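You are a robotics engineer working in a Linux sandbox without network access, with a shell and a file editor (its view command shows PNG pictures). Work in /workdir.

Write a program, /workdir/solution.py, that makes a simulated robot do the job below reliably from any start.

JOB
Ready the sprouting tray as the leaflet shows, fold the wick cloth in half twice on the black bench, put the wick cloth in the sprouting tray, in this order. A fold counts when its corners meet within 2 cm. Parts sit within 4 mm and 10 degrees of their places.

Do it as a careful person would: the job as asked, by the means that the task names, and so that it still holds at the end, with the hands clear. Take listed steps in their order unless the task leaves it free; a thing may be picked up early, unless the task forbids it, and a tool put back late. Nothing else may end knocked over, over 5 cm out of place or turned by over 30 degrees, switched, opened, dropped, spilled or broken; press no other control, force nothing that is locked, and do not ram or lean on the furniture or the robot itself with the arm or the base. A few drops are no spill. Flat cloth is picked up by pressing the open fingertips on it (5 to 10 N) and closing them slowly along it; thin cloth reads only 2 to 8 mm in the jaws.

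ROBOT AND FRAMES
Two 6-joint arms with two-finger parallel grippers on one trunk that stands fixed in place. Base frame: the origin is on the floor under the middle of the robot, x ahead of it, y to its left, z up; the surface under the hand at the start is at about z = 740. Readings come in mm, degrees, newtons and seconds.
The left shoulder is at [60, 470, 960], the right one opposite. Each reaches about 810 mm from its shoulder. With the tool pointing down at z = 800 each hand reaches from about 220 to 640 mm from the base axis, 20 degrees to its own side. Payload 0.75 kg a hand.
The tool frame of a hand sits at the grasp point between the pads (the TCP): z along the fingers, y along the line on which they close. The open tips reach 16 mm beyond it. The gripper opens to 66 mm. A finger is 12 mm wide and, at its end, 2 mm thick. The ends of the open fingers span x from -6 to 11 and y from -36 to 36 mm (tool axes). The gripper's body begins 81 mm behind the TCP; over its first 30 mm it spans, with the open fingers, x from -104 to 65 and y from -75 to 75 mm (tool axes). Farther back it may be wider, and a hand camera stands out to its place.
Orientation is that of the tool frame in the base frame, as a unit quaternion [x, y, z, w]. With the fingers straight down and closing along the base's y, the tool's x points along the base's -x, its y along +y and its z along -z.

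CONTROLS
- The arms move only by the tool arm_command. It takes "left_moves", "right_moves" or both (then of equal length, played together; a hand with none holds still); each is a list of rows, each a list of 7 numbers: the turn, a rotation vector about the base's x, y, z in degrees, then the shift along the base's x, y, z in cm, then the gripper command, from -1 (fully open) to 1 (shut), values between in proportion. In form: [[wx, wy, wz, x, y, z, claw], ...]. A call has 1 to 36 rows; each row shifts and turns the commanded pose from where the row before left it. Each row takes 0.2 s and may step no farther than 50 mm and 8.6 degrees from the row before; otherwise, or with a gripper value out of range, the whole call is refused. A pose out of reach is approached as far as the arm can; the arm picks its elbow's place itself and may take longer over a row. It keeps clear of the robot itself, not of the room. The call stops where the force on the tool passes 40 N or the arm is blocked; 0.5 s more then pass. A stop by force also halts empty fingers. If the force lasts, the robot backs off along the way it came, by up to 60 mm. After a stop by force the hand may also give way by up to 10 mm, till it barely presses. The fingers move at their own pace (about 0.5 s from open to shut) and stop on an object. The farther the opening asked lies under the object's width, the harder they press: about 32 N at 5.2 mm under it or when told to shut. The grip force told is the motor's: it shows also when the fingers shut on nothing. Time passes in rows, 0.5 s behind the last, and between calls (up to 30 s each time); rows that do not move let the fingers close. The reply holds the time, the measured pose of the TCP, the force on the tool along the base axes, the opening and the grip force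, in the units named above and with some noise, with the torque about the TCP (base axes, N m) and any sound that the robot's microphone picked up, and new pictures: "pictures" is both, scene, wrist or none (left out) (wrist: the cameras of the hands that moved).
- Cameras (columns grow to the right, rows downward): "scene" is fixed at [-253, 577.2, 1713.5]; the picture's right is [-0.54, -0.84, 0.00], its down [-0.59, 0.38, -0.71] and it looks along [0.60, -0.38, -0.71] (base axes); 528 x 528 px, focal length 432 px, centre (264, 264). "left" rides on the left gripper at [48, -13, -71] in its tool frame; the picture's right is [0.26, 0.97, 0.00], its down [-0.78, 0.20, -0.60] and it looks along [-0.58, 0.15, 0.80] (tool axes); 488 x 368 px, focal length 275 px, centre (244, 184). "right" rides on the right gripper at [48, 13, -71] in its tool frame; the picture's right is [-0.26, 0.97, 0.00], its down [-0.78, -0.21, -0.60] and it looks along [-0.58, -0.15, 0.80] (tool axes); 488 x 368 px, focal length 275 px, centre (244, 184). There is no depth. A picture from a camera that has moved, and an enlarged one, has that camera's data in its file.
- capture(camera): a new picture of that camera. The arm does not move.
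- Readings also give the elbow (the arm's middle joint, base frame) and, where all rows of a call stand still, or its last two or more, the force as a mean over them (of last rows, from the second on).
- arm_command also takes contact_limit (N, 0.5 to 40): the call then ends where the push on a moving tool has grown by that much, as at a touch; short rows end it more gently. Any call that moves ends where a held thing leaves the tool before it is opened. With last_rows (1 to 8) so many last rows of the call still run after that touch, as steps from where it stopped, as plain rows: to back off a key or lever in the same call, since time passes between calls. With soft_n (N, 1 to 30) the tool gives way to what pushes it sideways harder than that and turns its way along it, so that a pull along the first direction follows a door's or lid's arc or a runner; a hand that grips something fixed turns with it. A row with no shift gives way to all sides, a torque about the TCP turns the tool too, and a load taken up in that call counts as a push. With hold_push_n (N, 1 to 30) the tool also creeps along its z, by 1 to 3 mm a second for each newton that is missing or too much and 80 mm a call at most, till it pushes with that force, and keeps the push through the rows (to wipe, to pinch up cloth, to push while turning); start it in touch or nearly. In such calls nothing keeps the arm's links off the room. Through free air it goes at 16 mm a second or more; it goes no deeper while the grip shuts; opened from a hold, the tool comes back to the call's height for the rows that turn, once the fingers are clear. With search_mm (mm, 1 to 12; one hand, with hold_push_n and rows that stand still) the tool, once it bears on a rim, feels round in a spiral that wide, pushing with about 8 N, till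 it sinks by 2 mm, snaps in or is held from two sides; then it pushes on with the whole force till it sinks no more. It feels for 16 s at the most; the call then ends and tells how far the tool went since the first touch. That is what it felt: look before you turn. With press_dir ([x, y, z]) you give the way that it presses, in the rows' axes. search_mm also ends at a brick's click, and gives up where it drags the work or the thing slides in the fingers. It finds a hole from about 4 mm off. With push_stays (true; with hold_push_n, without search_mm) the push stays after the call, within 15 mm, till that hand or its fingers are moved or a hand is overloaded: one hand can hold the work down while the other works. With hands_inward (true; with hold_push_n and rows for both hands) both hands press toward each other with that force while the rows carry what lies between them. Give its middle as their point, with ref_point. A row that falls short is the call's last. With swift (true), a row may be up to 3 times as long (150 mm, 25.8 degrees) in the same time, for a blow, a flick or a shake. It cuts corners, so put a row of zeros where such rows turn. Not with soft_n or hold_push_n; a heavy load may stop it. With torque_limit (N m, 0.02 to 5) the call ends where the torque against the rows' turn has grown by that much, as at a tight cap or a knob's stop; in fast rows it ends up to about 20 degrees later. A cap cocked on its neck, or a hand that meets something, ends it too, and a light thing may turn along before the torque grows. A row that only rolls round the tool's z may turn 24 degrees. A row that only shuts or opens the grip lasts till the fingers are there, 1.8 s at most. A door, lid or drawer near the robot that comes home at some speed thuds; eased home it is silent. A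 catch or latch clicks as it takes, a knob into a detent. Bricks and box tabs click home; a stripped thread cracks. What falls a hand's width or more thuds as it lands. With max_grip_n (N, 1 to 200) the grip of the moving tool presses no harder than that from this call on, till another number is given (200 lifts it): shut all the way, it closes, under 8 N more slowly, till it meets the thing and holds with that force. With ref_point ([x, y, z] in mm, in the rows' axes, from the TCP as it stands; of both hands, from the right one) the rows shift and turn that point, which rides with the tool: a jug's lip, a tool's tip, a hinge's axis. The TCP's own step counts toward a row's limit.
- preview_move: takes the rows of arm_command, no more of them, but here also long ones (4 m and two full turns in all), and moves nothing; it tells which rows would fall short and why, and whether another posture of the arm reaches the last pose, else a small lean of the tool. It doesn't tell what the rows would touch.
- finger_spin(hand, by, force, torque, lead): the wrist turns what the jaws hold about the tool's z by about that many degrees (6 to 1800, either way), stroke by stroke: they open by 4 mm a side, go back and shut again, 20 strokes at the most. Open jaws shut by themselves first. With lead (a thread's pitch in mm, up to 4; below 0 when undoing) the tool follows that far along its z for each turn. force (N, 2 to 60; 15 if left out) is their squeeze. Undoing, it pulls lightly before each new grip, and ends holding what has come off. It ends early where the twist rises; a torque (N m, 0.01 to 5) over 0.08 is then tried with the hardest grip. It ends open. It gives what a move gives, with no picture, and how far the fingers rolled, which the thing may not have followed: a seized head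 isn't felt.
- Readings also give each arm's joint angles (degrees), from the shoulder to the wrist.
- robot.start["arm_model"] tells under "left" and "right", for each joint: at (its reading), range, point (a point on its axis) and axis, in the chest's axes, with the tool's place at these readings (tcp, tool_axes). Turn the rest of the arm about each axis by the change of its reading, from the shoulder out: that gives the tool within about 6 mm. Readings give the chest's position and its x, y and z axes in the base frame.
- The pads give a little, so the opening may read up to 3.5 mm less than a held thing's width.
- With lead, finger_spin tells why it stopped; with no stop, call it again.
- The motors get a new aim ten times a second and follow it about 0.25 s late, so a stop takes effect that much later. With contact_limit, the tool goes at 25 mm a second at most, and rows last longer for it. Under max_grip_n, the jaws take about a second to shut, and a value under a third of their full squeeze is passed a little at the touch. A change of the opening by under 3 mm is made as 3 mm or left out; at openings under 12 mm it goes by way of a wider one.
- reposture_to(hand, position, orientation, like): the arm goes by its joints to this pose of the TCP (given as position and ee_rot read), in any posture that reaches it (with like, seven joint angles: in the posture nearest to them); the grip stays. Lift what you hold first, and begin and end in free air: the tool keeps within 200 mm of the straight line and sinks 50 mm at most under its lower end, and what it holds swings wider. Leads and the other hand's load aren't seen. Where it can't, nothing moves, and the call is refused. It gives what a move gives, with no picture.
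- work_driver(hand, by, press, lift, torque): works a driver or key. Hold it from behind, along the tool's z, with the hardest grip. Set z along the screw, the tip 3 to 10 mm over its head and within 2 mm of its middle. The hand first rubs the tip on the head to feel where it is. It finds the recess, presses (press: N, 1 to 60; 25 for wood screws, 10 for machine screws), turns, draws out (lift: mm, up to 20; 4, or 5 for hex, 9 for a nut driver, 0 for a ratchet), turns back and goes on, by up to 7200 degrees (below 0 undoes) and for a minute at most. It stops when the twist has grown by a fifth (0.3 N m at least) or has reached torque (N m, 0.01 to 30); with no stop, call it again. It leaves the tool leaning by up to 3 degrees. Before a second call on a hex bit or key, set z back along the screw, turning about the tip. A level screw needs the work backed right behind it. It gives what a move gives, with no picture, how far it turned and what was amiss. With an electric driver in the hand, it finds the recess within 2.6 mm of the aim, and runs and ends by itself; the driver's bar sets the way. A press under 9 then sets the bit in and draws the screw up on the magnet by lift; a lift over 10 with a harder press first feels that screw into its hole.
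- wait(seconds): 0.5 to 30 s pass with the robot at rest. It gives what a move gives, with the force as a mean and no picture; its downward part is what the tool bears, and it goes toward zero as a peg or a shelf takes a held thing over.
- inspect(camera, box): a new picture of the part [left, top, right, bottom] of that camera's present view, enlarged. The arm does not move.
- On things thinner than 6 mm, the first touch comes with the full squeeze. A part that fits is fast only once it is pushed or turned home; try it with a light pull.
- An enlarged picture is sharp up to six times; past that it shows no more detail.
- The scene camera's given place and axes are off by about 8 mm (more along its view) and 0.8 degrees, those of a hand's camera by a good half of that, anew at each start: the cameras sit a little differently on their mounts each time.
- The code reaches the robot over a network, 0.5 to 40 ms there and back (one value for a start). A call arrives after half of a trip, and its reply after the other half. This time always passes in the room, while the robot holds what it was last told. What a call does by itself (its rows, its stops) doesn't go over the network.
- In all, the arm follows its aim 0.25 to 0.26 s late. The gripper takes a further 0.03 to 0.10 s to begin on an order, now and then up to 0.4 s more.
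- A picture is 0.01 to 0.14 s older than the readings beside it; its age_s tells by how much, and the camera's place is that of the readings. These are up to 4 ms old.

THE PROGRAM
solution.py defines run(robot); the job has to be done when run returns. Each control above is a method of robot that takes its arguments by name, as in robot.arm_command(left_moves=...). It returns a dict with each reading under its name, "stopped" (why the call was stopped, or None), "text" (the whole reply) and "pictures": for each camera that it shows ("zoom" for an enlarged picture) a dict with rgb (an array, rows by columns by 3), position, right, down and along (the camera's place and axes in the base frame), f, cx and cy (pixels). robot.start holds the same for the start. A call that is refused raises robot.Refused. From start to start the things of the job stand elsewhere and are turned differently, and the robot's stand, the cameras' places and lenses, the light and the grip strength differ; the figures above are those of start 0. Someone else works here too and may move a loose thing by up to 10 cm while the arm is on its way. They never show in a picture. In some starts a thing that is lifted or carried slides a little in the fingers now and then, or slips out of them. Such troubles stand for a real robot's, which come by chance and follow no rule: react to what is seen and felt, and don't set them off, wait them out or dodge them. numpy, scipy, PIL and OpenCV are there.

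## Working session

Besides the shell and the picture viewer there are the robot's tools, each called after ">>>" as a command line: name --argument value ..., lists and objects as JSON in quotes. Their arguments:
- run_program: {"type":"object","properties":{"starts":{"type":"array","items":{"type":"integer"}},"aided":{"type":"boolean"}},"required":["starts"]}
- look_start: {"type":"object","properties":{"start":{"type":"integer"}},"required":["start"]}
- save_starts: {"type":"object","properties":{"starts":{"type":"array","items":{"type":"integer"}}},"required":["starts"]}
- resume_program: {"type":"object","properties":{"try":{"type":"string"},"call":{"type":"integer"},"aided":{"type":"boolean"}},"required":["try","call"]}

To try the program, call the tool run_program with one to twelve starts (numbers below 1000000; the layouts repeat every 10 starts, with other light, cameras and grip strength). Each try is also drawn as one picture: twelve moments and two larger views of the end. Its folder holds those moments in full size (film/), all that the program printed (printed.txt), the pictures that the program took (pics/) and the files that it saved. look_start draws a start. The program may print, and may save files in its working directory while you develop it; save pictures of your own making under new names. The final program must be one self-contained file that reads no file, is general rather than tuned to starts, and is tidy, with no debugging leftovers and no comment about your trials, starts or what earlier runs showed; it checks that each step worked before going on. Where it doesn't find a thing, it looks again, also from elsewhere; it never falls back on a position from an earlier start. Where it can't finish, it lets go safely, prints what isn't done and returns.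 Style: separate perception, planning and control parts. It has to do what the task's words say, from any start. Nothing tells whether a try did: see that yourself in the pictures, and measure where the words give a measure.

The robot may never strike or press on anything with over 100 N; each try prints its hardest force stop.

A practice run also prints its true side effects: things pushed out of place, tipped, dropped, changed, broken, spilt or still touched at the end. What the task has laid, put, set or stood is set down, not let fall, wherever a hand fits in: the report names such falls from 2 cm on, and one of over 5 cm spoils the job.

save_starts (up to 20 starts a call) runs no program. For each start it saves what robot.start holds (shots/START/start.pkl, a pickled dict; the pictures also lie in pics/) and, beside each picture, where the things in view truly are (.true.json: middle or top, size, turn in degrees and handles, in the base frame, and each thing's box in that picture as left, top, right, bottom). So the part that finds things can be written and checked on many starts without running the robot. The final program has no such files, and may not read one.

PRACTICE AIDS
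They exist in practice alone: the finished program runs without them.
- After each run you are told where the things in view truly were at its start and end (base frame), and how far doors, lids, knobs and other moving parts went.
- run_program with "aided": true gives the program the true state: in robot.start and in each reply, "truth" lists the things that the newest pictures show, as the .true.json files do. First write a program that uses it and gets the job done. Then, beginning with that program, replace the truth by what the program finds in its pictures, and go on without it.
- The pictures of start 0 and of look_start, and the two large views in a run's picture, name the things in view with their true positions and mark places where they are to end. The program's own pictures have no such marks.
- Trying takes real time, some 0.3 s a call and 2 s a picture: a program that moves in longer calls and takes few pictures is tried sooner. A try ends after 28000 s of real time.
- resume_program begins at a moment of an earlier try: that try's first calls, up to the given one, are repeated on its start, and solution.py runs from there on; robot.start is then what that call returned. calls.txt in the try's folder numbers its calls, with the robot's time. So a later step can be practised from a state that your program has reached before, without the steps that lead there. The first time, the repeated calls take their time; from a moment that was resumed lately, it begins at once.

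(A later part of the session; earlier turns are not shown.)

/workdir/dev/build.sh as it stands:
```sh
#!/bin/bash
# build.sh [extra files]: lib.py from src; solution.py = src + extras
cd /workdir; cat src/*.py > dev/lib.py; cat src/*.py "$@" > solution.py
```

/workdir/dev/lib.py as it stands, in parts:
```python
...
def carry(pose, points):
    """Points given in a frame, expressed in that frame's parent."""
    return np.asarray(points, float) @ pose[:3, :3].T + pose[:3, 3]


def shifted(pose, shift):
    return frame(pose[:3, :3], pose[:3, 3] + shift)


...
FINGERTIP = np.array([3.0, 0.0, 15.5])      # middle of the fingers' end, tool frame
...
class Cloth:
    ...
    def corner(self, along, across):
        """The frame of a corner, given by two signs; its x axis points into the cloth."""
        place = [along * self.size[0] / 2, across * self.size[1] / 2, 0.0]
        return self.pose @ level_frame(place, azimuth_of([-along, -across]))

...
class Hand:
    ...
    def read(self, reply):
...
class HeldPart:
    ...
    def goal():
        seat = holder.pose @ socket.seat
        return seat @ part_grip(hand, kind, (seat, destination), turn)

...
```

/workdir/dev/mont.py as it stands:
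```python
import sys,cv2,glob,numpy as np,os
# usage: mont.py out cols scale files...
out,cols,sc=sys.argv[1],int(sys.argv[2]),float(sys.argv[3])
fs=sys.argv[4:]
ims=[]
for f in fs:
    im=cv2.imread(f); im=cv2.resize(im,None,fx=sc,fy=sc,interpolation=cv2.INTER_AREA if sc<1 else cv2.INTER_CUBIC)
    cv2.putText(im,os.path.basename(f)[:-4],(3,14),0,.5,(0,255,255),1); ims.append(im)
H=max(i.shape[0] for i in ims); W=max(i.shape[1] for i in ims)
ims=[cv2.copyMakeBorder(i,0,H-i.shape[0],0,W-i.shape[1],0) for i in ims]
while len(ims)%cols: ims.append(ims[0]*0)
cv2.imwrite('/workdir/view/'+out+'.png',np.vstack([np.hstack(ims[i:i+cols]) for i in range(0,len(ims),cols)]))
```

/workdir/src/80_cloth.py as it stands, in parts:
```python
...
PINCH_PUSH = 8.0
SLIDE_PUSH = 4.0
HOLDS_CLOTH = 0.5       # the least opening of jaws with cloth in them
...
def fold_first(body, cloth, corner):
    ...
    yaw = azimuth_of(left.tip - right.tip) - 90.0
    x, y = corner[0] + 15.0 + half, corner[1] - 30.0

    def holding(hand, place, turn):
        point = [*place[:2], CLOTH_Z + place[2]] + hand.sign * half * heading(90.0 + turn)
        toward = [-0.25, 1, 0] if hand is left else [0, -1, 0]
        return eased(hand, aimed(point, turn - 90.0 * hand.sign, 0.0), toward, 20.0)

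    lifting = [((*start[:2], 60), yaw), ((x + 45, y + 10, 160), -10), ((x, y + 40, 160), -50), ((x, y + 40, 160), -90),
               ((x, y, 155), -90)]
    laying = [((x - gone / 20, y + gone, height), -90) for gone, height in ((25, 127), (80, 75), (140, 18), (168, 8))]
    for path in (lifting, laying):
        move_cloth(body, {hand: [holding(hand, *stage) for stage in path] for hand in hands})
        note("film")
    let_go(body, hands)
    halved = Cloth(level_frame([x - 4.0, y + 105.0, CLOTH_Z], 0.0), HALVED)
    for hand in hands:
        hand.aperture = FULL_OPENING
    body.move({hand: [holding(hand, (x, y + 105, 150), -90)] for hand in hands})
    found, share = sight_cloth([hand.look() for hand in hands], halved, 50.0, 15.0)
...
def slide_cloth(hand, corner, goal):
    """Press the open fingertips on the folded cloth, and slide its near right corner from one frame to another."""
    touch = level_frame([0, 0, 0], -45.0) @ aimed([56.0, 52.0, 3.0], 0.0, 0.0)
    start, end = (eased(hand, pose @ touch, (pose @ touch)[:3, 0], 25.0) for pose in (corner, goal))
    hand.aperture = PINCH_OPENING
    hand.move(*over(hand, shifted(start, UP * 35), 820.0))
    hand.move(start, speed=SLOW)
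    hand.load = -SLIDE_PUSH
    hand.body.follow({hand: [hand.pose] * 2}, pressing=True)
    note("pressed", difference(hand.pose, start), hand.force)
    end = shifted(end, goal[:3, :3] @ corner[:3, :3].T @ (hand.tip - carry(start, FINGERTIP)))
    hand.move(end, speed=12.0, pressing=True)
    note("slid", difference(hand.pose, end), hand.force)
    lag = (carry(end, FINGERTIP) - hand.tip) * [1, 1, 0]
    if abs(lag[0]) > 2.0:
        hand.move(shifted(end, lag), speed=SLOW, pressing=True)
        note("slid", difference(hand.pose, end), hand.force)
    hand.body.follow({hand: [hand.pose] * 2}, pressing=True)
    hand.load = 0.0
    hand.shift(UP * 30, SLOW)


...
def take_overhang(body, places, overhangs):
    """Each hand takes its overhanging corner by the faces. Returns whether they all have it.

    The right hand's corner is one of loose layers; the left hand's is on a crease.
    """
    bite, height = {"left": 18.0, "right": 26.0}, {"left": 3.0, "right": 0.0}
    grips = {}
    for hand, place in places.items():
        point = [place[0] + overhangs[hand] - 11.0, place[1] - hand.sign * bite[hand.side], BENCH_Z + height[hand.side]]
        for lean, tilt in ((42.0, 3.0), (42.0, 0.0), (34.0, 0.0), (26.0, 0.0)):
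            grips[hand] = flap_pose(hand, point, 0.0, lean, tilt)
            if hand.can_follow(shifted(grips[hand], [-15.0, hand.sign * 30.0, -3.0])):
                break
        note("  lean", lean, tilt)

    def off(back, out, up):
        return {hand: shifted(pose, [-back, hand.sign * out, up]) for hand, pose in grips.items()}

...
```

```bash
cd /workdir && cat src/40_cloth.py src/10_model.py && sed -n '/== first/,$p' runs/062_start17/notes.txt | cut -c1-260
```

```text
# ============================================================================
# Perception: the cloth and the bench's edge
# ============================================================================

CLOTH_Z = BENCH_Z + 1.5
OPEN, HALVED, QUARTERED = (304.0, 304.0), (304.0, 146.0), (146.0, 146.0)


@dataclass
class Cloth:
    """The cloth's outline: a rectangle about the origin of a level frame."""
    pose: np.ndarray
    size: tuple

    @property
    def middle(self):
        return self.pose[:3, 3]

    def corner(self, along, across):
        """The frame of a corner, given by two signs; its x axis points into the cloth."""
        place = [along * self.size[0] / 2, across * self.size[1] / 2, 0.0]
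        return self.pose @ level_frame(place, azimuth_of([-along, -across]))

    def outline(self):
        """Points on the outline, and the direction into the cloth at each."""
        points, inward = [], []
        for axis in (0, 1):
            out, along = np.eye(3)[axis], np.eye(3)[1 - axis]
            count = int(self.size[1 - axis] / 18)
            steps = np.linspace(-1, 1, count)[:, None] * (self.size[1 - axis] / 2 - 12) * along
            for sign in (1, -1):
                points.append(steps + sign * out * self.size[axis] / 2)
                inward.append(np.tile(-sign * out, (count, 1)))
        return np.vstack(points), np.vstack(inward)


def match_outline(pictures, outline, pose, span, turn, gap):
    """Shift and turn an outline till it is bright inside and dark outside, a gap from it.

    Returns its pose, and for each of its points in how many pictures it was in view and was so.
    """
    points, inward = outline
    step = gap * 0.7
    shifts = grid(span * heading(0), span * heading(90), step)
    count = int(np.ceil(np.radians(turn) * np.abs(points).max() / step))
    lights = [cv2.GaussianBlur(colour_features(picture.rgb)[..., 2], (0, 0), 1.0) for picture in pictures]
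    trials = []
    for yaw in np.linspace(-turn, turn, 2 * count + 1):
        trial = pose @ level_frame([0, 0, 0], yaw)
        inner, outer = (carry(trial, points + sign * gap * inward) + shifts[:, None] for sign in (1, -1))
        score = seen = matched = 0
        for picture, light in zip(pictures, lights):
            a, b = picture.project(inner), picture.project(outer)
            shown = picture.shows(a) & picture.shows(b)
            contrast = picture.lookup(light, a) - picture.lookup(light, b) - 0.09
            score = score + (np.clip(contrast, -0.09, 0.12) * shown).sum(1)
            seen, matched = seen + shown, matched + (shown & (contrast > 0))
        best = score.argmax()
        trials.append((score[best], shifted(trial, shifts[best]), seen[best], matched[best]))
    return max(trials, key=lambda trial: trial[0])[1:]


def sight_cloth(pictures, cloth, span, turn):
    """The cloth near where it is believed to be, and the share of its outline that lies as it should."""
    outline = cloth.outline()
    pose, _, _ = match_outline(pictures, outline, cloth.pose, span, turn, 13.0)
    pose, _, _ = match_outline(pictures, outline, pose, 14.0, 5.0, 4.0)
    _, seen, matched = match_outline(pictures, outline, pose, 0.0, 0.0, 12.0)
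    sides = sum(matched[outline[1] @ heading(azimuth) > 0.9].sum() >= 2 for azimuth in (0, 90, 180, 270))
    return Cloth(pose, cloth.size), float(matched.sum() / seen.sum()) if sides >= 3 else 0.0


def outline_share(pictures, cloth):
    """The share of the cloth's outline that the pictures show where it is believed to be."""
    _, seen, matched = match_outline(list(pictures), cloth.outline(), cloth.pose, 0.0, 0.0, 12.0)
    return float(matched.sum() / max(seen.sum(), 1))


def trace_hem(picture, start, along, inward, reach):
    """The line of the cloth's edge over 32 mm from a point near it: a point on it and its direction, or None."""
    steps, offsets = np.arange(4.0, 37.0, 2.0), np.arange(-reach, reach, 0.25)
    pixels = picture.project(start + steps[:, None, None] * along + offsets[:, None] * inward)
    light = picture.sample(pixels).mean(-1)
    slopes = gaussian_filter1d(light, 3.0, axis=1, order=1) * picture.shows(pixels)
    best = slopes.argmax(1)
    clear = (slopes.max(1) > 0.008 * light.max(1)) & (best > 0) & (best < len(offsets) - 1)
    if clear.sum() < 6:
        return None
    slope, offset = theilslopes(offsets[best][clear], steps[clear], method="joint")[:2]
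    if np.sum(clear & (np.abs(offsets[best] - offset - slope * steps) < 1.5)) < 6:
        return None
    return start + offset * inward, along + slope * inward


def sight_corner(picture, corner, span):
    """Where a corner of the cloth is, given its believed frame; None if it is not seen."""
    legs, steps = np.array([heading(45), heading(-45)]), np.arange(4.0, 44.0, 2.0)
    outline = ((legs[:, None] * steps[:, None]).reshape(-1, 3), np.repeat(legs[::-1], len(steps), 0))
    pose, _, _ = match_outline([picture], outline, corner, span, 14.0, 2.5)
    legs = legs @ pose[:3, :3].T
    hems = [trace_hem(picture, pose[:3, 3], along, inward, 8.0) for along, inward in (legs, legs[::-1])]
    if hems[0] is None or hems[1] is None:
        return None
    (first, one_way), (second, other_way) = hems
    return first + one_way * np.cross(second - first, other_way)[2] / np.cross(one_way, other_way)[2]


def sight_hem(picture, point, inward, span):
    """Where the cloth's edge passes the point, else the point itself."""
    along = np.cross(UP, inward)
    hem = trace_hem(picture, point - 20.0 * along, along, inward, span)
    return point if hem is None else hem[0] + 20.0 * hem[1]


def sight_bench_edge(picture, point, span, length):
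    """The x at which the bench's top ends toward the robot, within a span of the point; None if it is not seen."""
    offsets = np.arange(span, -span, -0.5)
    lines = np.linspace(-length / 2, length / 2, 15)[:, None, None] * heading(90) + offsets[:, None] * heading(0)
    pixels = picture.project(np.r_[point[:2], BENCH_Z] + lines)
    shown = cv2.erode(picture.shows(pixels).astype(np.uint8), np.ones((1, 13))) > 0
    slopes = gaussian_filter1d(colour_features(picture.sample(pixels)), 2.0, axis=1, order=1)
    strength = np.linalg.norm((slopes * shown[..., None]).sum(0), axis=-1) / np.maximum(shown.sum(0), 6)
    peaks = (strength > max(0.012, 0.3 * strength.max())) & (strength > np.roll(strength, -1))
    return float(point[0] + offsets[peaks.argmax()]) if peaks.any() else None


# ============================================================================
# The robot's model: kinematics and the errors of its readings
# ============================================================================

FULL_OPENING = 66.0
FINGERTIP = np.array([3.0, 0.0, 15.5])      # middle of the fingers' end, tool frame
PAD = np.array([2.0, 0.0, 5.0])             # where the pads bear on a part


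class ArmModel:
    """Tells where a hand and its camera truly are, given what the motors read."""

    JOINTS = [0, 1, 3, 4, 5, 6]
    OFFSET_SPREAD = np.array([0.7, 2.0, 2.0, 2.5, 3.0, 2.5])
    BEND_SPREAD = np.array([1.0, 1.0])
    MOUNT_TURN_SPREAD = 0.3

    def __init__(self, start, side):
        data = start["arm_model"][side]
        chest = np.array(start["chest position"], float)
        self.home = np.array(data["at"], float)[self.JOINTS]
        self.limits = np.array(data["range"], float)[self.JOINTS]
        self.points = np.array(data["point"], float)[self.JOINTS] + chest
        self.axes = unit(np.array(data["axis"], float)[self.JOINTS])
        axes = Rotation.from_matrix(np.array(data["tool_axes"]).T).as_matrix()
        self.tool = frame(axes, data["tcp"] + chest)
        self.shoulder = self.points[1]
        self.hand_length = np.linalg.norm(self.tool[:3, 3] - self.points[4])
        upper = self.points[2] - self.shoulder
        self.upper_length = np.linalg.norm(upper)
        self.fore_length = np.linalg.norm(self.points[4] - self.points[2])
        self.least_rise = np.radians(90.0 - angle_between(upper, UP) - (self.limits[1, 1] - self.home[1]))
        self.errors = np.zeros(8)
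        self.mount = np.eye(4)

    def forward(self, joints, with_jacobian=False):
        pose, axes, points = np.eye(4), [], []
        for axis, point, angle in zip(self.axes, self.points, joints - self.home):
            axes.append(pose[:3, :3] @ axis)
            points.append(carry(pose, point))
            turn = rotation(axis * angle)
            pose = pose @ frame(turn, point - turn @ point)
        pose = pose @ self.tool
        if not with_jacobian:
            return pose
        linear = np.radians(np.cross(axes, pose[:3, 3] - points))
        return pose, np.vstack([linear.T, np.transpose(axes)])

    def solve(self, pose, joints):
        """The joint angles for a pose, in the posture nearest to the given one."""
        weights = np.array([1.0, 1.0, 1.0, 3.0, 3.0, 3.0])
        joints = np.array(joints, float)
        for _ in range(60):
            now, jacobian = self.forward(joints, True)
            miss = difference(pose, now) * weights
            if np.abs(miss).max() < 0.01:
                break
            jacobian = jacobian * weights[:, None]
            step = np.linalg.solve(jacobian.T @ jacobian + 0.01 * np.eye(6), jacobian.T @ miss)
            joints += step * min(1.0, 12.0 / np.abs(step).max())
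        return joints

    def refined(self, joints, pose):
        """Joint angles that agree best with their own rounded readings and with the tool's."""
        now, jacobian = self.forward(joints, True)
        weights = np.array([0.5, 0.5, 0.5, 0.7, 0.7, 0.7])
        jacobian = jacobian * weights[:, None]
        return joints + np.linalg.solve(jacobian.T @ jacobian + np.eye(6), jacobian.T @ (difference(pose, now) * weights))

    def joint_errors(self, joints, errors):
        """Fixed offsets, and the bend of shoulder and elbow under their weight."""
        upper = np.sin(np.radians(joints[1] + 11.0))
        fore = np.sin(np.radians(joints[1] + joints[2]))
        bend = np.zeros(6)
        bend[1] = errors[6] * (0.6 * upper + 0.4 * fore)
        bend[2] = errors[7] * fore
        return errors[:6] + bend

    def true_pose(self, joints, errors=None):
        errors = self.errors if errors is None else errors
        return self.forward(joints + self.joint_errors(joints, errors))

    def reading_for(self, pose, joints):
        """The joint readings at which the tool truly has this pose."""
        true = self.solve(pose, joints + self.joint_errors(joints, self.errors))
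        for _ in range(2):
            joints = true - self.joint_errors(joints, self.errors)
        return joints

    def winding(self, joints):
        """Roughly the tool's azimuth, counted on past half a turn."""
        return self.axes[0, 2] * (joints[0] - joints[5] - joints[3] * np.cos(np.radians(joints[4])))

    def spare_reach(self, pose):
        """How much farther the arm could stretch with the tool in this pose."""
        wrist = pose[:3, 3] - self.hand_length * pose[:3, 2] - self.shoulder
        out = np.hypot(*wrist[:2])
        rise = max(np.arctan2(wrist[2], out), self.least_rise)
        return self.fore_length - np.hypot(out - self.upper_length * np.cos(rise),
                                           wrist[2] - self.upper_length * np.sin(rise))

    def calibrate(self, sightings):
        """Fit the errors to sightings of one thing that stands still on the bench.

        Returns the thing's pose and the worst remaining misfit, in standard deviations, or None if it is too bad.
        """
        play = np.diag(np.array([0.8, 0.8, 0.8, 0.2, 0.2, 0.2]) ** 2)
        whiten = [np.linalg.cholesky(np.linalg.inv(s.covariance + play)).T for s in sightings]
        seen = [inverse(s.picture.camera) @ s.pose for s in sightings]
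        last = sightings[-1].pose
        spread = np.r_[self.OFFSET_SPREAD, self.BEND_SPREAD, [self.MOUNT_TURN_SPREAD] * 3]

        def turned_mount(x):
            return frame(rotation(x[8:11]), FINGERTIP) @ frame(None, -FINGERTIP) @ self.mount

        def thing(x):
            return level_frame([last[0, 3] + x[11], last[1, 3] + x[12], BENCH_Z], yaw_of(last) + x[13])

        def misfit(x):
            mount, place = turned_mount(x), thing(x)
            parts = [w @ difference(self.true_pose(s.picture.joints, x[:8]) @ mount @ relative, place)
                     for s, relative, w in zip(sightings, seen, whiten)]
            return np.concatenate(parts + [x[:11] / spread])

        best = least_squares(misfit, np.r_[self.errors, np.zeros(6)], loss="soft_l1", f_scale=2.0)
        if len(sightings) < 4 or np.abs(best.fun).max() > 7.0:
            return last, None
        self.errors, self.mount = best.x[:8], turned_mount(best.x)
        return thing(best.x), float(np.abs(best.fun).max())


[172 250s] == first
[174 254s] bench edge 270.00
[177 258s] cloth [482.8 -52.8 741.5] 2.00 1.00
[177 258s]   corner [325.6  93.8 741.5] [323.1  96.3 741.5]
[177 258s]   corner [629.4 104.4 741.5] [629.7 102.7 741.5]
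[177 258s]   hem [476.5  94.2 741.5]
[177 258s]   corner [ 336.2 -210.   741.5] [ 331.  -203.   741.5]
[177 258s]   corner [ 640.  -199.4  741.5] [ 635.3 -196.4  741.5]
[177 258s]   hem [ 483.3 -205.4  741.5]
[180 262s] in place 1.00
[187 276s] pinched (array([ 0.3,  0.3, -1.3]), 4.6) (array([-1.9,  0.1, -1. ]), 2.0)
[189 286s] moved [ 3.5 -1.3 -5.4  0.2  2.6 -0.7] [ 4.4  3.   0.4 -2.8 -0.   0.1]
[190 286s]    TRUE [[559,-60,756],[259,-33,766],[252,-62,763],[552,-67,764]] top 914 open 0.14 spread 307
[191 289s] moved [-0.   0.8  1.5 -0.3  2.8  0.2] [ 4.  -4.5 -6.  -3.4 -0.2 -0.1]
[192 289s]    TRUE [[547,-11,741],[245,3,734],[243,-19,735],[544,-15,741]] top 766 open 0.51 spread 304
[196 295s]    TRUE [[547,-10,741],[246,2,732],[243,-21,734],[544,-14,741]] top 766 open 0.53 spread 304
[197 295s] halved [392.2  55.  741.5] 2.00 0.91
[198 295s] == done first 
[198 295s] == second
[200 303s]   overhang left [245.3 113.1 741.5] 269.00 [287.  105.  741.5] 23.65
[201 303s]   overhang right [240.4 -22.1 741.5] 264.50 [282.5 -18.6 741.5] 24.05
[202 303s]    text: left hand would fall short: row 1 (row 1: the arm would meet the robot's body; short by 14.0 mm and 1.0 degrees; no clear posture reaches the last pose from her
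[203 303s]   lean 42.00 0.00
[204 303s]    text: right hand would fall short: row 1 (row 1: the arm would meet the robot's body; short by 19.0 mm and 1.0 degrees; no clear posture reaches the last pose from he
[205 303s]    text: right hand would fall short: row 1 (row 1: the arm would meet the robot's body; short by 9.0 mm and 0.0 degrees; no clear posture reaches the last pose from her
[206 303s]    text: right hand would fall short: row 1 (row 1: the arm would meet the robot's body; short by 9.0 mm and 1.0 degrees; no clear posture reaches the last pose from her
[207 303s]    text: right hand would fall short: row 1 (row 1: the arm would meet the robot's body; short by 5.0 mm and 1.0 degrees; no clear posture reaches the last pose from her
[207 303s]   lean 26.00 0.00
[210 310s]    TRUE [[547,-10,741],[246,2,733],[243,-21,734],[544,-14,741]] top 766 open 0.53 spread 304
[211 310s] at [-8.8  3.2 -2.6] [-2.3 -1.8 -1.3]
[213 316s]    TRUE [[541,-14,741],[253,15,722],[244,0,748],[537,-19,741]] top 776 open 0.51 spread 297
[214 316s] closed (array([-0.6, -3. , -0.5]), 2.9) (array([ 0. ,  0.1, -1.7]), 1.3)
[216 328s] moved [-1.5 -1.2 -8.5  2.5  0.7 -0.9] [-1.7  1.3 -6.9 -2.6  0.5  0.5]
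[217 328s]    TRUE [[536,-16,741],[439,20,811],[476,10,848],[532,-20,741]] top 874 open 0.27 spread 103
[218 328s]   far corner [539.2 115.2 741.5] None
[218 328s]   corner [539.2 115.2 741.5] None
[218 328s]   far corner [534.3  -8.4 741.5] [533.9 -15.  741.5]
[219 332s] moved [-3.3 -0.7 -8.7  2.7  0.9 -0.7] [-1.7  1.6 -8.4 -2.5  0.7  0.5]
[220 332s]    TRUE [[536,-16,741],[487,9,758],[524,-4,764],[532,-20,741]] top 791 open 0.27 spread 55
[221 332s] landed (array([523.6,  76.4, 756.3]), array([527.2,  76.7, 765.6])) (array([515.3,   7.3, 752.3]), array([517.2,   6.1, 761.3]))
[225 341s]    text: right hand out of reach, approached as far as the arm can: row 14 (row 14: the arm is stretched; short by 3.0 mm and 7.0 degrees)
[226 343s]    text: right hand out of reach, approached as far as the arm can: row 6 (row 6: the arm is stretched; short by 3.0 mm and 7.0 degrees)
[227 347s]    text: right hand out of reach, approached as far as the arm can: row 17 (row 17: the arm is stretched; short by 3.0 mm and 7.0 degrees)
[229 349s]    TRUE [[533,-27,741],[503,-1,747],[528,-25,743],[529,-31,741]] top 777 open 0.26 spread 40
[229 349s] folded [463.6  50.4 741.5] 86.19 0.72
[229 349s]   corner [531.6 -27.3 741.5] [531.  -26.8 741.5]
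[230 349s] == done second 
[230 349s] == put
[231 349s] new green 0.00
[234 355s] pressed [-0.   1.2  2.1  0.3 -0.6  0.6] [-3.4 -0.8  8.3]
[236 366s] slid [-1.4 -4.9  0.1 -2.4  0.3  1.1] [ 4.7  6.2 -5.7]
[240 372s]    TRUE [[288,-173,741],[305,-162,743],[286,-172,744],[283,-171,741]] top 771 open 0.27 spread 24
[240 372s]   overhang right [ 266.6 -173.8  741.5] 266.00 [ 284.  -171.8  741.5] -0.62
[243 377s] pressed [ 0.1 -0.5 -0.9 -0.2 -0.1  0.3] [-3.7 -5.3  5.5]
[244 379s] slid [ 2.4 -1.5 -0.1 -0.   0.  -0.1] [ 5.7  4.6 -0.7]
[245 380s] slid [ 0.3 -1.5  0.1  0.   0.1 -0.2] [ 5.5  5.7 -1.6]
[249 386s]    TRUE [[262,-174,741],[281,-166,743],[262,-176,743],[257,-171,741]] top 771 open 0.27 spread 25
[249 386s]   overhang right [ 259.3 -173.8  741.5] 266.50 [ 284.5 -168.3  741.5] 7.20
[252 392s] pressed [ 2.7  3.8 -0.4  0.5 -0.3 -0.1] [ 0.2 -0.2  3. ]
[253 393s] slid [ 2.6 -1.8 -0.7  0.1 -0.3 -0.2] [5.  5.1 1.2]
[254 394s] slid [-2.3 -0.4 -0.6 -0.2 -0.1 -0.1] [ 1.3 -1.8  0. ]
[258 400s]    TRUE [[246,-174,733],[263,-167,745],[244,-176,736],[240,-170,733]] top 771 open 0.27 spread 23
[258 400s]   overhang right [ 238.2 -178.   741.5] 266.00 [ 284.  -164.5  741.5] 27.81
[259 400s]    text: right hand would fall short: row 1 (row 1: the arm would meet the robot's body; short by 15.0 mm and 1.0 degrees; no clear posture reaches the last pose from he
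[260 400s]   lean 42.00 0.00
[263 405s]    TRUE [[246,-174,733],[263,-167,745],[244,-176,737],[240,-170,733]] top 771 open 0.27 spread 23
[263 405s] at [-11.7  -2.9  -2.1]
[265 407s]    TRUE [[248,-158,754],[255,-161,763],[242,-162,764],[248,-151,748]] top 771 open 0.23 spread 13
[265 407s] closed (array([-1.3,  0.4, -1.6]), 2.4)
[266 413s] moved [-1.1  1.4 -4.1  0.5  2.3  0.1]
[267 413s]    TRUE [[426,-277,807],[431,-267,817],[426,-284,818],[421,-275,800]] top 818 open 0.22 spread 18
[267 413s] new green 0.00
[268 418s] moved [-1.2  5.3 -1.7  0.6  2.7  0.8]
[269 418s]    TRUE [[584,-456,777],[580,-448,784],[581,-464,785],[583,-457,766]] top 788 open 0.25 spread 16
[269 418s] drawn
[272 427s]    TRUE [[622,-451,746],[613,-452,756],[626,-466,756],[621,-463,745]] top 771 open 0.28 spread 19
[274 428s] folded [ 552.7 -392.3  741.5] 97.78 0.70
[274 428s]   corner [ 634.9 -454.8  741.5] [ 631.1 -455.6  741.5]
[274 428s] laid [ 3.  -6.8] 91.66
[275 428s] new green 0.00
[276 428s] == done put 
```

```bash
cd /workdir && cat runs/061_start3/notes.txt | cut -c1-260; sed -n '/== first/,$p' runs/060_start3/notes.txt | cut -c1-260 | head -30; cat dev/rep.sh dev/m6.py
```

```text
[193 0s] == second
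[195 286s]    TRUE [[550,-22,741],[248,-22,735],[243,-27,735],[544,-21,742]] top 755 open 0.54 spread 307
[195 286s]   overhang left [242.6 124.2 741.5] 268.00 [286.  120.9 741.5] 25.35
[196 286s]   overhang right [241.  -28.5 741.5] 265.00 [283.  -26.3 741.5] 23.99
[197 286s]   lean 42.00 3.00
[198 286s]    text: right hand would fall short: row 1 (row 1: the arm would meet the robot's body; short by 9.0 mm and 0.0 degrees; no clear posture reaches the last pose from her
[199 286s]   lean 42.00 0.00
[201 292s] at [-7.3  2.  -0.5  0.4  0.4 -0.8] [-10.8   9.8  13.7]
[202 292s]    TRUE [[550,-22,741],[248,-22,735],[243,-27,736],[544,-21,742]] top 755 open 0.54 spread 307
[202 292s] at [-13.9   0.4  -3.1  -0.3   0.7   1.1] [-14.  -15.3  14.8]
[204 294s] closed 2.00 [ 0.  -0.4 -0.5  0.1 -0.1 -0.2]
[205 294s]    TRUE [[544,-21,741],[250,-12,752],[246,-15,758],[538,-21,742]] top 762 open 0.52 spread 298
[205 294s] closed 2.00 [-1.7  3.  -1.3  0.4 -0.   0.6]
[208 306s] moved [-2.5 -1.5 -5.   1.9  0.8 -1. ] [-1.5  2.  -7.8 -2.6  0.8  0.7]
[209 306s]    TRUE [[534,-24,741],[471,6,848],[473,2,852],[528,-23,742]] top 860 open 0.28 spread 70
[210 306s]    TRUE [[534,-24,741],[471,6,847],[472,2,852],[528,-23,742]] top 860 open 0.28 spread 70
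[211 306s]   far corner [536.5 131.2 741.5] [543.6 127.3 741.5] None
[211 306s]   far corner [534.8 -16.  741.5] [533.1 -20.  741.5] None
[212 309s] moved [-3.  -0.3 -7.1  2.   1.1 -0.6] [-1.6  3.4 -7.5 -2.3  1.   0.8]
[213 309s]    TRUE [[535,-24,741],[517,4,767],[518,0,771],[529,-23,742]] top 776 open 0.26 spread 33
[213 309s] lags 3.35 1.80
[214 310s] moved [-3.7 -0.7 -4.6  2.1  0.8 -0.7] [-2.1  2.5 -6.2 -2.4  1.   0.8]
[214 310s] landed [526.1 101.8 757.5] [530.1 102.1 762.5]
[215 310s]    TRUE [[535,-26,741],[518,3,768],[519,-1,772],[529,-24,742]] top 778 open 0.26 spread 34
[215 310s] landed [515.2  16.1 752.1] [517.6  14.  758.8]
[216 310s]    TRUE [[535,-25,741],[518,3,768],[519,-1,772],[529,-24,742]] top 778 open 0.26 spread 33
[221 325s]    text: right hand out of reach, approached as far as the arm can: row 12 (row 12: the arm is stretched; short by 1.0 mm and 3.0 degrees)
[223 332s]    TRUE [[536,-44,741],[525,-31,755],[527,-34,750],[530,-43,742]] top 768 open 0.26 spread 17
[223 332s] folded [474.3  59.5 741.5] 79.83 0.70
[225 334s] folded [474.7  59.5 741.5] 77.62 0.84
[226 334s] == done second 
[226 334s] == put
[229 340s] pressed [-1.   0.7  1.9  0.1 -0.7  0.4] [-2.7 -2.4  7.9]
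[230 340s]    TRUE [[538,-42,741],[527,-26,759],[529,-29,753],[532,-40,742]] top 768 open 0.26 spread 19
[232 349s] slid [-0.1 -3.9  2.  -2.   0.1  1. ] [ 5.3  5.  -3.3]
[233 349s]    TRUE [[275,-146,741],[278,-133,755],[282,-133,747],[276,-140,742]] top 768 open 0.26 spread 15
[237 355s]    TRUE [[275,-146,741],[278,-133,754],[282,-133,747],[276,-140,742]] top 768 open 0.26 spread 15
[237 355s]   overhang right [ 265.7 -146.5  741.5] 266.00 [ 284.  -145.2  741.5] 0.26
[240 361s] pressed [ 2.4  2.5 -1.2 -0.1 -0.4 -0.3] [-3.3 -7.2  6.9]
[241 361s]    TRUE [[275,-146,741],[277,-133,751],[281,-132,745],[276,-140,742]] top 768 open 0.26 spread 15
[242 362s] slid [ 0.6 -0.9  0.  -0.5  0.  -0.4] [ 3.6  6.3 -0.9]
[243 362s]    TRUE [[250,-146,741],[252,-133,751],[256,-132,745],[251,-139,742]] top 768 open 0.26 spread 15
[247 368s]    TRUE [[248,-147,740],[249,-134,750],[255,-133,745],[249,-140,741]] top 768 open 0.27 spread 16
[247 368s]   overhang right [ 248.6 -146.6  741.5] 266.00 [ 284.  -144.5  741.5] 17.36
[250 374s] pressed [ 1.9  0.1 -1.3 -0.2 -0.1 -0.1] [-2.4 -4.   6. ]
[251 374s]    TRUE [[248,-147,740],[251,-135,752],[255,-133,746],[249,-140,741]] top 768 open 0.27 spread 16
[252 375s] slid [ 2.2 -1.1  0.2 -0.1 -0.  -0.6] [5.1 5.  0.4]
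[253 375s]    TRUE [[242,-147,739],[244,-135,751],[249,-133,746],[243,-141,740]] top 768 open 0.27 spread 16
[254 376s] slid [ 0.8 -0.8  0.1 -0.1  0.  -0.4] [4.7 5.4 0.8]
[258 382s]    TRUE [[239,-147,735],[240,-135,748],[245,-133,743],[240,-140,736]] top 768 open 0.26 spread 15
[258 382s]   overhang right [ 237.9 -148.9  741.5] 266.00 [ 284.  -144.2  741.5] 28.13
[259 382s]    text: right hand would fall short: row 1 (row 1: the arm would meet the robot's body; short by 4.0 mm and 0.0 degrees; no clear posture reaches the last pose from her
[260 382s]   lean 42.00 0.00
[262 387s] at [-12.7  -5.7  -2.6  -0.7   0.9   0.4] [-17.4 -16.   21. ]
[264 394s] closed 4.00 [-2.5  0.3 -1.3 -0.1 -0.3  0.6]
[265 394s]    TRUE [[243,-130,749],[244,-128,752],[254,-126,746],[246,-128,750]] top 774 open 0.23 spread 12
[266 400s] moved [-0.9  0.5 -0.9  0.8  1.8  0.1]
[267 400s]    TRUE [[354,-274,802],[352,-273,803],[354,-262,798],[354,-268,801]] top 813 open 0.21 spread 12
[269 402s] moved [-2.1  1.4 -1.7  0.3  2.5  0.2]
[270 402s]    TRUE [[408,-332,802],[405,-332,804],[402,-321,799],[406,-327,801]] top 815 open 0.20 spread 13
[271 402s]    TRUE [[408,-332,802],[405,-332,804],[403,-321,799],[406,-327,801]] top 815 open 0.19 spread 12
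[272 406s] moved [-3.1  6.6 -0.8  0.6  2.1  0.9]
[273 406s]    TRUE [[508,-458,770],[505,-457,770],[505,-446,766],[506,-453,770]] top 784 open 0.22 spread 12
[278 411s]    TRUE [[541,-458,745],[524,-466,750],[524,-455,747],[539,-455,746]] top 772 open 0.25 spread 19
[278 411s] laid [18.7 24.5  2.1] -14.67 0.93
[280 411s] == done put 
[169 0s] == first
[171 238s]    TRUE [[322,93,741],[333,-206,741],[637,-202,741],[626,100,741]] top 743 open 1.00 spread 432
[171 238s] bench edge 269.50
[174 242s] cloth [482.8 -55.6 741.5] 2.21 1.00
[174 242s]   corner [325.   90.4 741.5] [323.7  96.7 741.5]
[174 242s]   corner [628.8 102.2 741.5] [630.1 105.5 741.5]
[174 242s]   hem [477.1  95.6 741.5]
[174 242s]   corner [ 336.8 -213.4  741.5] [ 333.4 -203.9  741.5]
[174 242s]   corner [ 640.6 -201.6  741.5] [ 638.  -198.6  741.5]
[174 242s]   hem [ 485.8 -207.2  741.5]
[182 260s] pinched left [-2.   1.4 -1.4  0.2  0.2 -0.1] 4.40 [-2.6  2.6 10.7]
[182 260s] pinched right [ 0.6 -0.7 -1.2  0.  -0.1 -0.2] 5.20 [-0.2  0.8 10.4]
[184 270s] moved [ 2.7 -4.2 -7.8  0.3  2.9 -0.9] [ 3.3 -0.3  0.7 -2.7  0.1 -0.3]
[185 270s]    TRUE [[560,-58,753],[257,-46,761],[250,-46,760],[550,-68,761]] top 910 open 0.11 spread 310
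[186 274s] moved [-1.7 -1.2 -3.6  0.   3.1 -0.1] [ 2.  -5.8 -6.  -3.2 -0.1 -0.4]
[187 274s]    TRUE [[550,-22,741],[248,-21,736],[242,-26,737],[544,-19,742]] top 758 open 0.52 spread 308
[191 279s]    TRUE [[550,-22,741],[248,-22,735],[243,-27,735],[544,-21,742]] top 755 open 0.54 spread 307
[192 279s] halved [391.4  47.8 741.5] 2.00 0.96
[193 279s] == done first 
[193 279s] == second
[195 286s]   overhang left [242.1 124.1 741.5] 268.00 [286.  120.6 741.5] 25.87
[196 286s]   overhang right [241.2 -28.2 741.5] 265.00 [283.  -25.5 741.5] 23.79
[197 286s]   lean 42.00 3.00
[198 286s]    text: right hand would fall short: row 1 (row 1: the arm would meet the robot's body; short by 7.0 mm and 0.0 degrees; no clear posture reaches the last pose from her
[199 286s]   lean 42.00 0.00
[201 292s] at [-7.8  1.8 -0.8  0.5  0.3 -1.2] [-10.9   8.7  11.7]
[202 292s]    TRUE [[550,-22,741],[248,-22,735],[243,-27,736],[544,-21,742]] top 755 open 0.54 spread 307
[202 292s] at [-13.8   1.5  -2.   -0.2   0.8   1.5] [-12.1 -13.4  13.8]
[204 294s] closed 2.00 [-0.5  0.2 -0.8  0.2 -0.1 -0.4]
[205 294s]    TRUE [[542,-22,741],[251,-11,754],[244,-12,758],[534,-23,741]] top 763 open 0.51 spread 298
#!/bin/bash
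# rep.sh pictures cols scale: notes and last pictures of the newest run
cd /workdir; date; r=$(ls runs | tail -1); echo "--- $r"; grep -v "== [a-c,e-z]" runs/$r/notes.txt | cut -c1-170 | sed 's/array//g'; cat runs/$r/printed.txt
python3 dev/mont.py a ${2:-5} ${3:-0.8} $(ls runs/$r/pics/*.png | grep -v _scene | tail -$1)
from util import *
run=sys.argv[1]; base=int(sys.argv[2])
M,_=ck_models(sys.argv[3] if len(sys.argv)>3 else '014_start3',sys.argv[4] if len(sys.argv)>4 else 'return')
C=calls(run)
for i,(n,k,o,p) in enumerate(C):
    if n=='arm_command':
        out=[]
        for h in('left','right'):
            m=M[h]; q=m.solve(stated_tool(o,h),np.array(o[h+'_joint angles'])[m.JOINTS]); T=m.true_pose(q)
            out+=[carry(T,FINGERTIP).round(1),q.round(),np.round(o[h+'_ft_force']),o[h+'_width']]
        print(i+base,o['time_s'],*[str(x).replace('. ',' ').replace('.]',']').replace('  ',' ') for x in out])
```

```bash
cd /workdir && python3 - <<'E'
import re
p='src/80_cloth.py'; s=open(p).read()
s=s.replace("""((x, y + 40, 160), -90),
               ((x, y, 155), -90)]
    laying = [((x - gone / 20, y + gone, height), -90) for gone, height in ((25, 127), (80, 75), (140, 18), (168, 8))]
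""","""((x, y + 30, 160), -90),
               ((x, y - 25, 155), -90)]
    laying = [((x - gone / 20, y + gone, height), -90)
              for gone, height in ((-5, 130), (30, 124), (62, 118), (105, 75), (155, 18), (170, 8))]
""")
s=s.replace("((42.0, 3.0), (42.0, 0.0), (34.0, 0.0), (26.0, 0.0))","((42.0, 3.0), (42.0, 0.0), (42.0, -3.0), (38.0, -6.0), (30.0, -8.0))")
s=s.replace("SLIDE_PUSH = 4.0","SLIDE_PUSH = 8.0")
s=s.replace("""    end = shifted(end, goal[:3, :3] @ corner[:3, :3].T @ (hand.tip - carry(start, FINGERTIP)))
""","""    end = shifted(end, goal[:3, :3] @ corner[:3, :3].T @ (hand.tip - carry(start, FINGERTIP)) * [1, 1, 0])
""")
open(p,'w').write(s)
E
cat > dev/cfg.py <<'E'
RESUME=None; PLAN=['survey','first','second']; FILM=True
E
dev/build.sh dev/debug.py dev/cfg.py
```

```text
(no output)
```

>>> run_program --starts '[17]' --aided true

```text
start 17: the program ran to its end; ended at 116 s after 77 calls; force stops 0; side effects: none; picture: runs/063_start17/film.png
truly, at the start (base frame, mm): sprouting tray middle [566.0, -389.0, 753.0], turned -85.0 degrees; drip feeder middle [697.0, 267.0, 789.0], turned -87.0 degrees; dial thermometer middle [506.0, 256.0, 769.0], turned -87.0 degrees; name stake middle [602.0, 262.0, 774.0], turned -87.0 degrees; moisture meter middle [554.0, 259.0, 769.0], turned -87.0 degrees; drip feeder middle [650.0, 264.0, 789.0], turned -87.0 degrees; wick cloth middle [486.0, -56.0, 740.0], its own corners [[325.0, 97.0, 741.0], [333.0, -206.0, 741.0], [637.0, -203.0, 741.0], [629.0, 99.0, 741.0]], 100% lying open; black bench top [615.0, -95.0, 740.0], turned -90.0 degrees; sprouting tray top [544.0, -391.0, 744.0], turned -85.0 degrees
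truly, at the end (base frame, mm): sprouting tray middle [566.0, -389.0, 753.0], turned -85.0 degrees; drip feeder middle [697.0, 267.0, 789.0], turned -87.0 degrees; dial thermometer middle [506.0, 256.0, 769.0], turned -87.0 degrees; name stake middle [602.0, 262.0, 774.0], turned -87.0 degrees; moisture meter middle [554.0, 259.0, 769.0], turned -87.0 degrees; drip feeder middle [650.0, 264.0, 789.0], turned -87.0 degrees; wick cloth middle [459.0, 62.0, 745.0], its own corners [[545.0, 2.0, 741.0], [497.0, -5.0, 745.0], [529.0, -17.0, 742.0], [530.0, -19.0, 741.0]], 30% lying open; black bench top [615.0, -95.0, 740.0], turned -90.0 degrees; sprouting tray top [544.0, -391.0, 744.0], turned -85.0 degrees; socket block middle [602.0, 262.0, 753.0], turned -87.0 degrees; leaflet middle [829.0, -257.0, 873.0], turned -89.0 degrees
```

```bash
cd /workdir && dev/rep.sh 15 5 0.7
```

```text
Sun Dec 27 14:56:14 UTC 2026
--- 063_start17
[2 4s]    TRUE [[325,97,741],[333,-206,741],[637,-203,741],[629,99,741]] top 742 open 1.00 spread 433
[19 22s] calibrated left 6 [ 0.  -0.1 -0.  -0.2 -0.9  1.8  0.3 -0.2] 1.79 [605.7 262.6 740. ]
[19 22s] calibrated right 6 [-0.  -0.2  0.1  1.7 -1.  -0.  -0.   0.3] 4.06 [ 675.9 -372.4  740. ]
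[20 22s] == done survey {'left': ([ 0. , -0.1, -0. , -0.2, -0.9,  1.8,  0.3, -0.2]), 'right': ([-0. , -0.2,  0.1,  1.7, -1. , -0. , -0. ,  0.3])}
[22 26s] bench edge 271.00
[25 31s] cloth [483.7 -55.6 741.5] 2.00 1.00
[25 31s]   corner [326.5  91.  741.5] [327.2  97.7 741.5]
[25 31s]   corner [630.3 101.6 741.5] [633.6 102.  741.5]
[25 31s]   hem [480.5  94.3 741.5]
[25 31s]   corner [ 337.1 -212.8  741.5] [ 332.1 -201.3  741.5]
[25 31s]   corner [ 640.9 -202.2  741.5] [ 636.4 -198.3  741.5]
[25 31s]   hem [ 484.3 -205.6  741.5]
[28 35s] in place 1.00
[36 49s] pinched (([-1.8,  1.6, -1.8]), 5.1) (([ 1.7,  1.6, -1.2]), 4.0)
[38 60s] moved [ 4.6 -4.8 -4.9 -0.2  1.6 -1.1] [ 4.1  3.1  2.  -2.5  0.   0. ]
[39 60s]    TRUE [[563,-85,758],[261,-60,767],[253,-94,763],[554,-100,767]] top 913 open 0.15 spread 310
[40 64s] moved [-2.7 -3.2 -3.2 -0.2  3.1 -0.2] [ 1.7 -1.4 -3.1 -3.1 -0.2  0.3]
[41 64s]    TRUE [[553,5,741],[250,7,737],[244,-13,737],[545,-10,741]] top 762 open 0.53 spread 310
[45 70s]    TRUE [[553,3,741],[250,4,736],[245,-16,736],[545,-12,741]] top 767 open 0.54 spread 309
[46 70s] halved [393.3  57.8 741.5] 0.00 0.94
[47 70s] == done first 
[49 77s]   overhang left [246.9 106.5 741.5] 270.00 [288.  105.4 741.5] 23.07
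[50 77s]   overhang right [241.7 -14.8 741.5] 264.00 [282.  -13.3 741.5] 22.32
[51 77s]    text: left hand would fall short: row 1 (row 1: the arm would meet the robot's body; short by 5.0 mm and 0.0 degrees; no clear posture reaches the last pose f
[52 77s]   lean 42.00 0.00
[53 77s]    text: right hand would fall short: row 1 (row 1: the arm would meet the robot's body; short by 20.0 mm and 1.0 degrees; no clear posture reaches the last pose
[54 77s]    text: right hand would fall short: row 1 (row 1: the arm would meet the robot's body; short by 9.0 mm and 0.0 degrees; no clear posture reaches the last pose 
[55 77s]   lean 42.00 -3.00
[59 83s] at [-8.1  1.  -1.1] [-14.7   0.5  -1.7]
[61 85s]    TRUE [[548,1,741],[259,10,726],[244,-2,751],[534,-20,741]] top 775 open 0.52 spread 304
[62 85s] closed (([-0.3, -0.8, -0.6]), 1.5) (([-1.5,  0.8, -0.6]), 1.3)
[64 96s] moved [-2.8 -1.9 -7.1  2.5  0.4 -1. ] [-1.9  2.6 -6.5 -2.6  0.4  0.9]
[65 96s]    TRUE [[545,0,741],[400,70,792],[480,8,850],[530,-20,741]] top 875 open 0.31 spread 161
[66 96s]    TRUE [[545,0,741],[400,70,791],[480,8,850],[530,-20,741]] top 875 open 0.31 spread 161
[66 96s]   far corner [540.9 105.4 741.5] None
[66 96s]   corner [540.9 105.4 741.5] None
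[66 96s]   far corner [535.7 -13.3 741.5] [527.4 -15.8 741.5]
[67 99s] moved [-5.1 -3.  -6.9  2.6  0.6 -1. ] [-2.9  1.4 -6.4 -2.4  0.7  0.6]
[68 100s] moved [-6.2 -4.3 -5.6  2.4  0.6 -1.2] [-3.7  2.5 -2.8 -2.2  0.4  0.8]
[69 100s]    TRUE [[544,-1,741],[495,-5,754],[523,-5,772],[528,-21,741]] top 794 open 0.30 spread 49
[70 100s] landed (([525.9,  72.8, 759.3]), ([527. ,  74.2, 765.4])) (([515. ,   8.2, 759.1]), ([515.8,   7. , 762.4]))
[74 109s]    text: right hand out of reach, approached as far as the arm can: row 14 (row 14: the arm is stretched; short by 2.0 mm and 3.0 degrees)
[76 116s]    TRUE [[545,2,741],[497,-5,745],[529,-17,742],[530,-19,741]] top 764 open 0.30 spread 49
[76 116s] folded [452.8  81.3 741.5] 80.85 0.66
[76 116s]   corner [513.3  -2.3 741.5] [527.  -14.8 741.5]
[77 116s] == done second 
```

View /workdir/view/a.png

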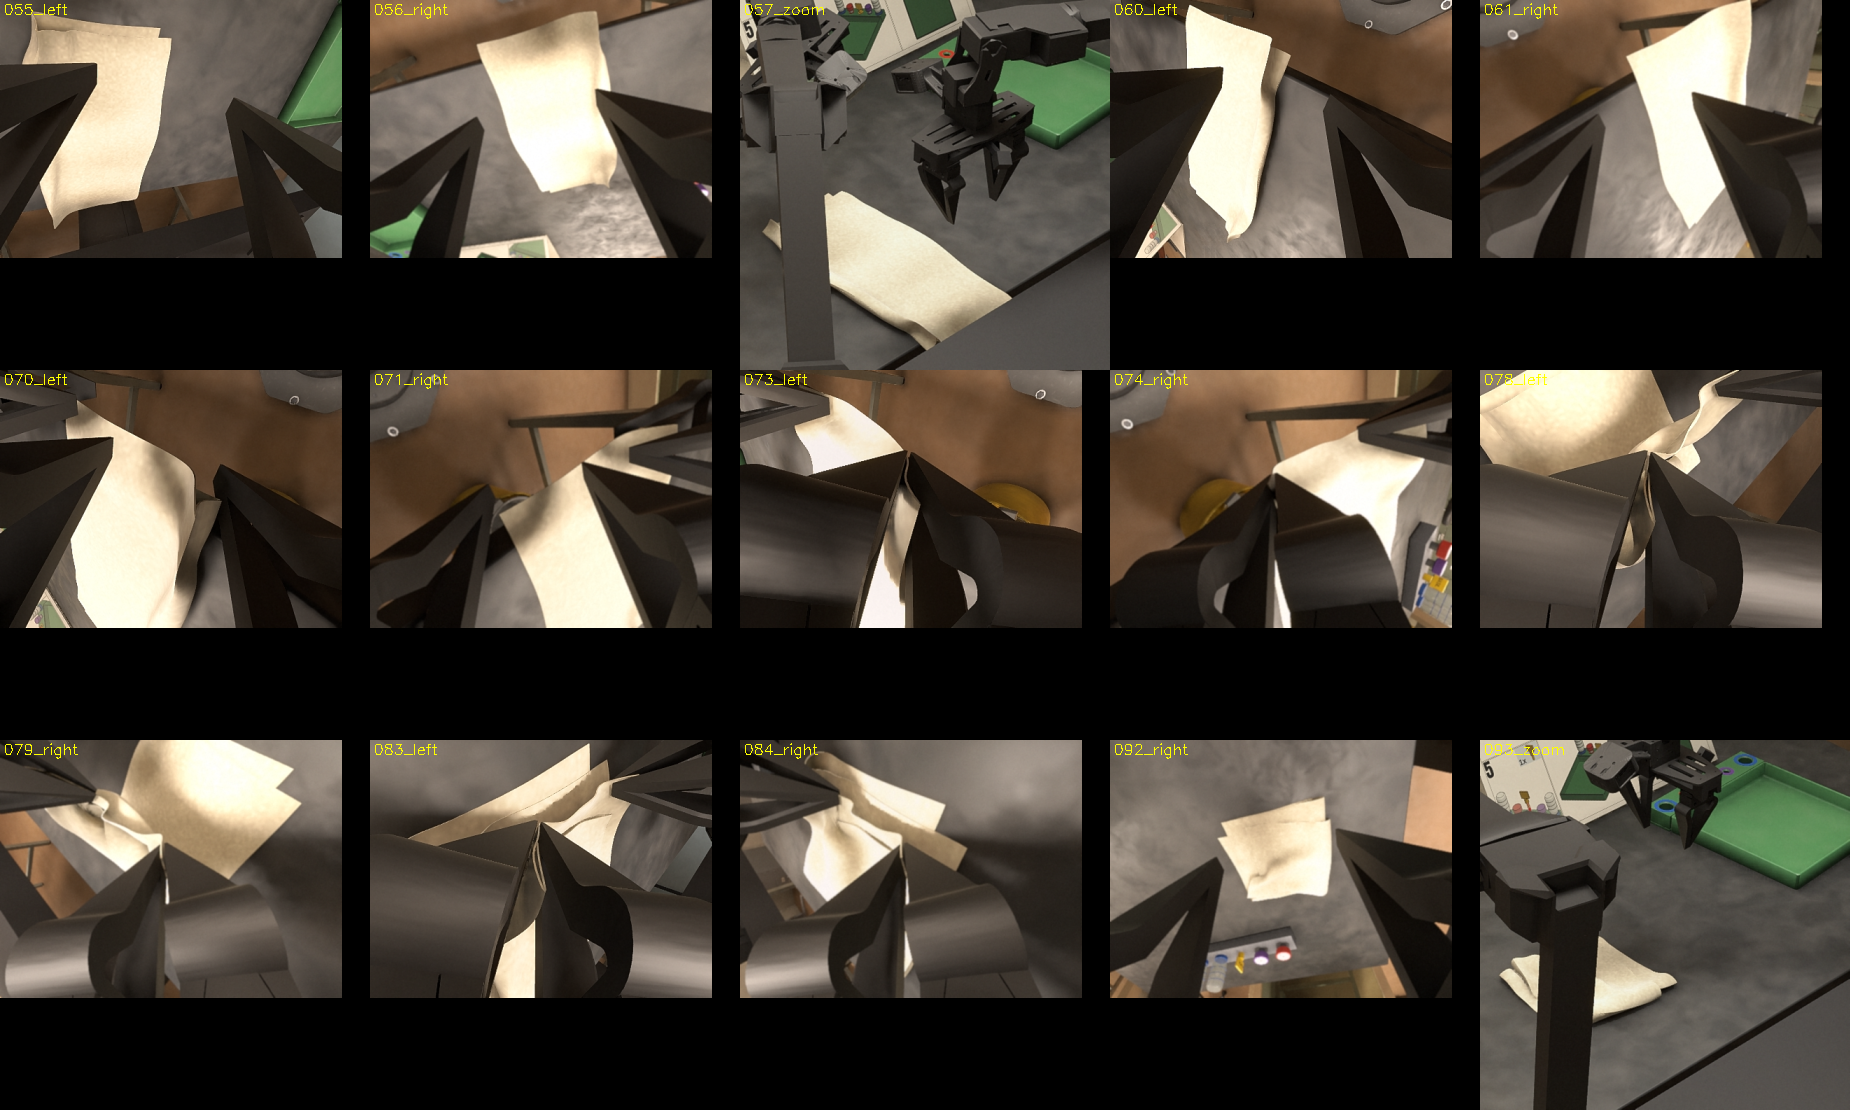

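```bash
cd /workdir && ls runs/063_start17/pics | tr '\n' ' '; cat dev/mont.py; cat runs/063_start17/calls.txt | sed -n 30,50p | cut -c1-200
```

```text
000_left.json 000_left.png 000_right.json 000_right.png 000_scene.json 000_scene.png 002_left.json 002_left.png 005_right.json 005_right.png 007_left.json 007_left.png 008_right.json 008_right.png 011_left.json 011_left.png 012_right.json 012_right.png 014_left.json 014_left.png 015_right.json 015_right.png 018_left.json 018_left.png 019_right.json 019_right.png 021_left.json 021_left.png 022_right.json 022_right.png 023_zoom.json 023_zoom.png 026_left.json 026_left.png 028_left.json 028_left.png 029_right.json 029_right.png 032_left.json 032_left.png 033_right.json 033_right.png 047_zoom.json 047_zoom.png 050_zoom.json 050_zoom.png 055_left.json 055_left.png 056_right.json 056_right.png 057_zoom.json 057_zoom.png 060_left.json 060_left.png 061_right.json 061_right.png 070_left.json 070_left.png 071_right.json 071_right.png 073_left.json 073_left.png 074_right.json 074_right.png 078_left.json 078_left.png 079_right.json 079_right.png 083_left.json 083_left.png 084_right.json 084_right.png 092_right.json 092_right.png 093_zoom.json 093_zoom.png import sys,cv2,glob,numpy as np,os
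# usage: mont.py out cols scale files...
out,cols,sc=sys.argv[1],int(sys.argv[2]),float(sys.argv[3])
fs=sys.argv[4:]
ims=[]
for f in fs:
    im=cv2.imread(f); im=cv2.resize(im,None,fx=sc,fy=sc,interpolation=cv2.INTER_AREA if sc<1 else cv2.INTER_CUBIC)
    cv2.putText(im,os.path.basename(f)[:-4],(3,14),0,.5,(0,255,255),1); ims.append(im)
H=max(i.shape[0] for i in ims); W=max(i.shape[1] for i in ims)
ims=[cv2.copyMakeBorder(i,0,H-i.shape[0],0,W-i.shape[1],0) for i in ims]
while len(ims)%cols: ims.append(ims[0]*0)
cv2.imwrite('/workdir/view/'+out+'.png',np.vstack([np.hstack(ims[i:i+cols]) for i in range(0,len(ims),cols)]))
30 37.4 s arm_command
31 38.1 s arm_command
32 38.9 s arm_command
33 39.6 s arm_command
34 40.8 s arm_command
35 41.8 s arm_command
36 49.3 s arm_command
37 57.4 s arm_command
38 59.5 s arm_command
39 59.6 s inspect
40 64.0 s arm_command
41 64.1 s inspect
42 65.6 s arm_command
43 67.8 s arm_command
44 69.7 s arm_command
45 69.8 s capture
46 69.8 s capture
47 70.0 s inspect
48 77.0 s arm_command
49 77.0 s capture
50 77.2 s capture
```

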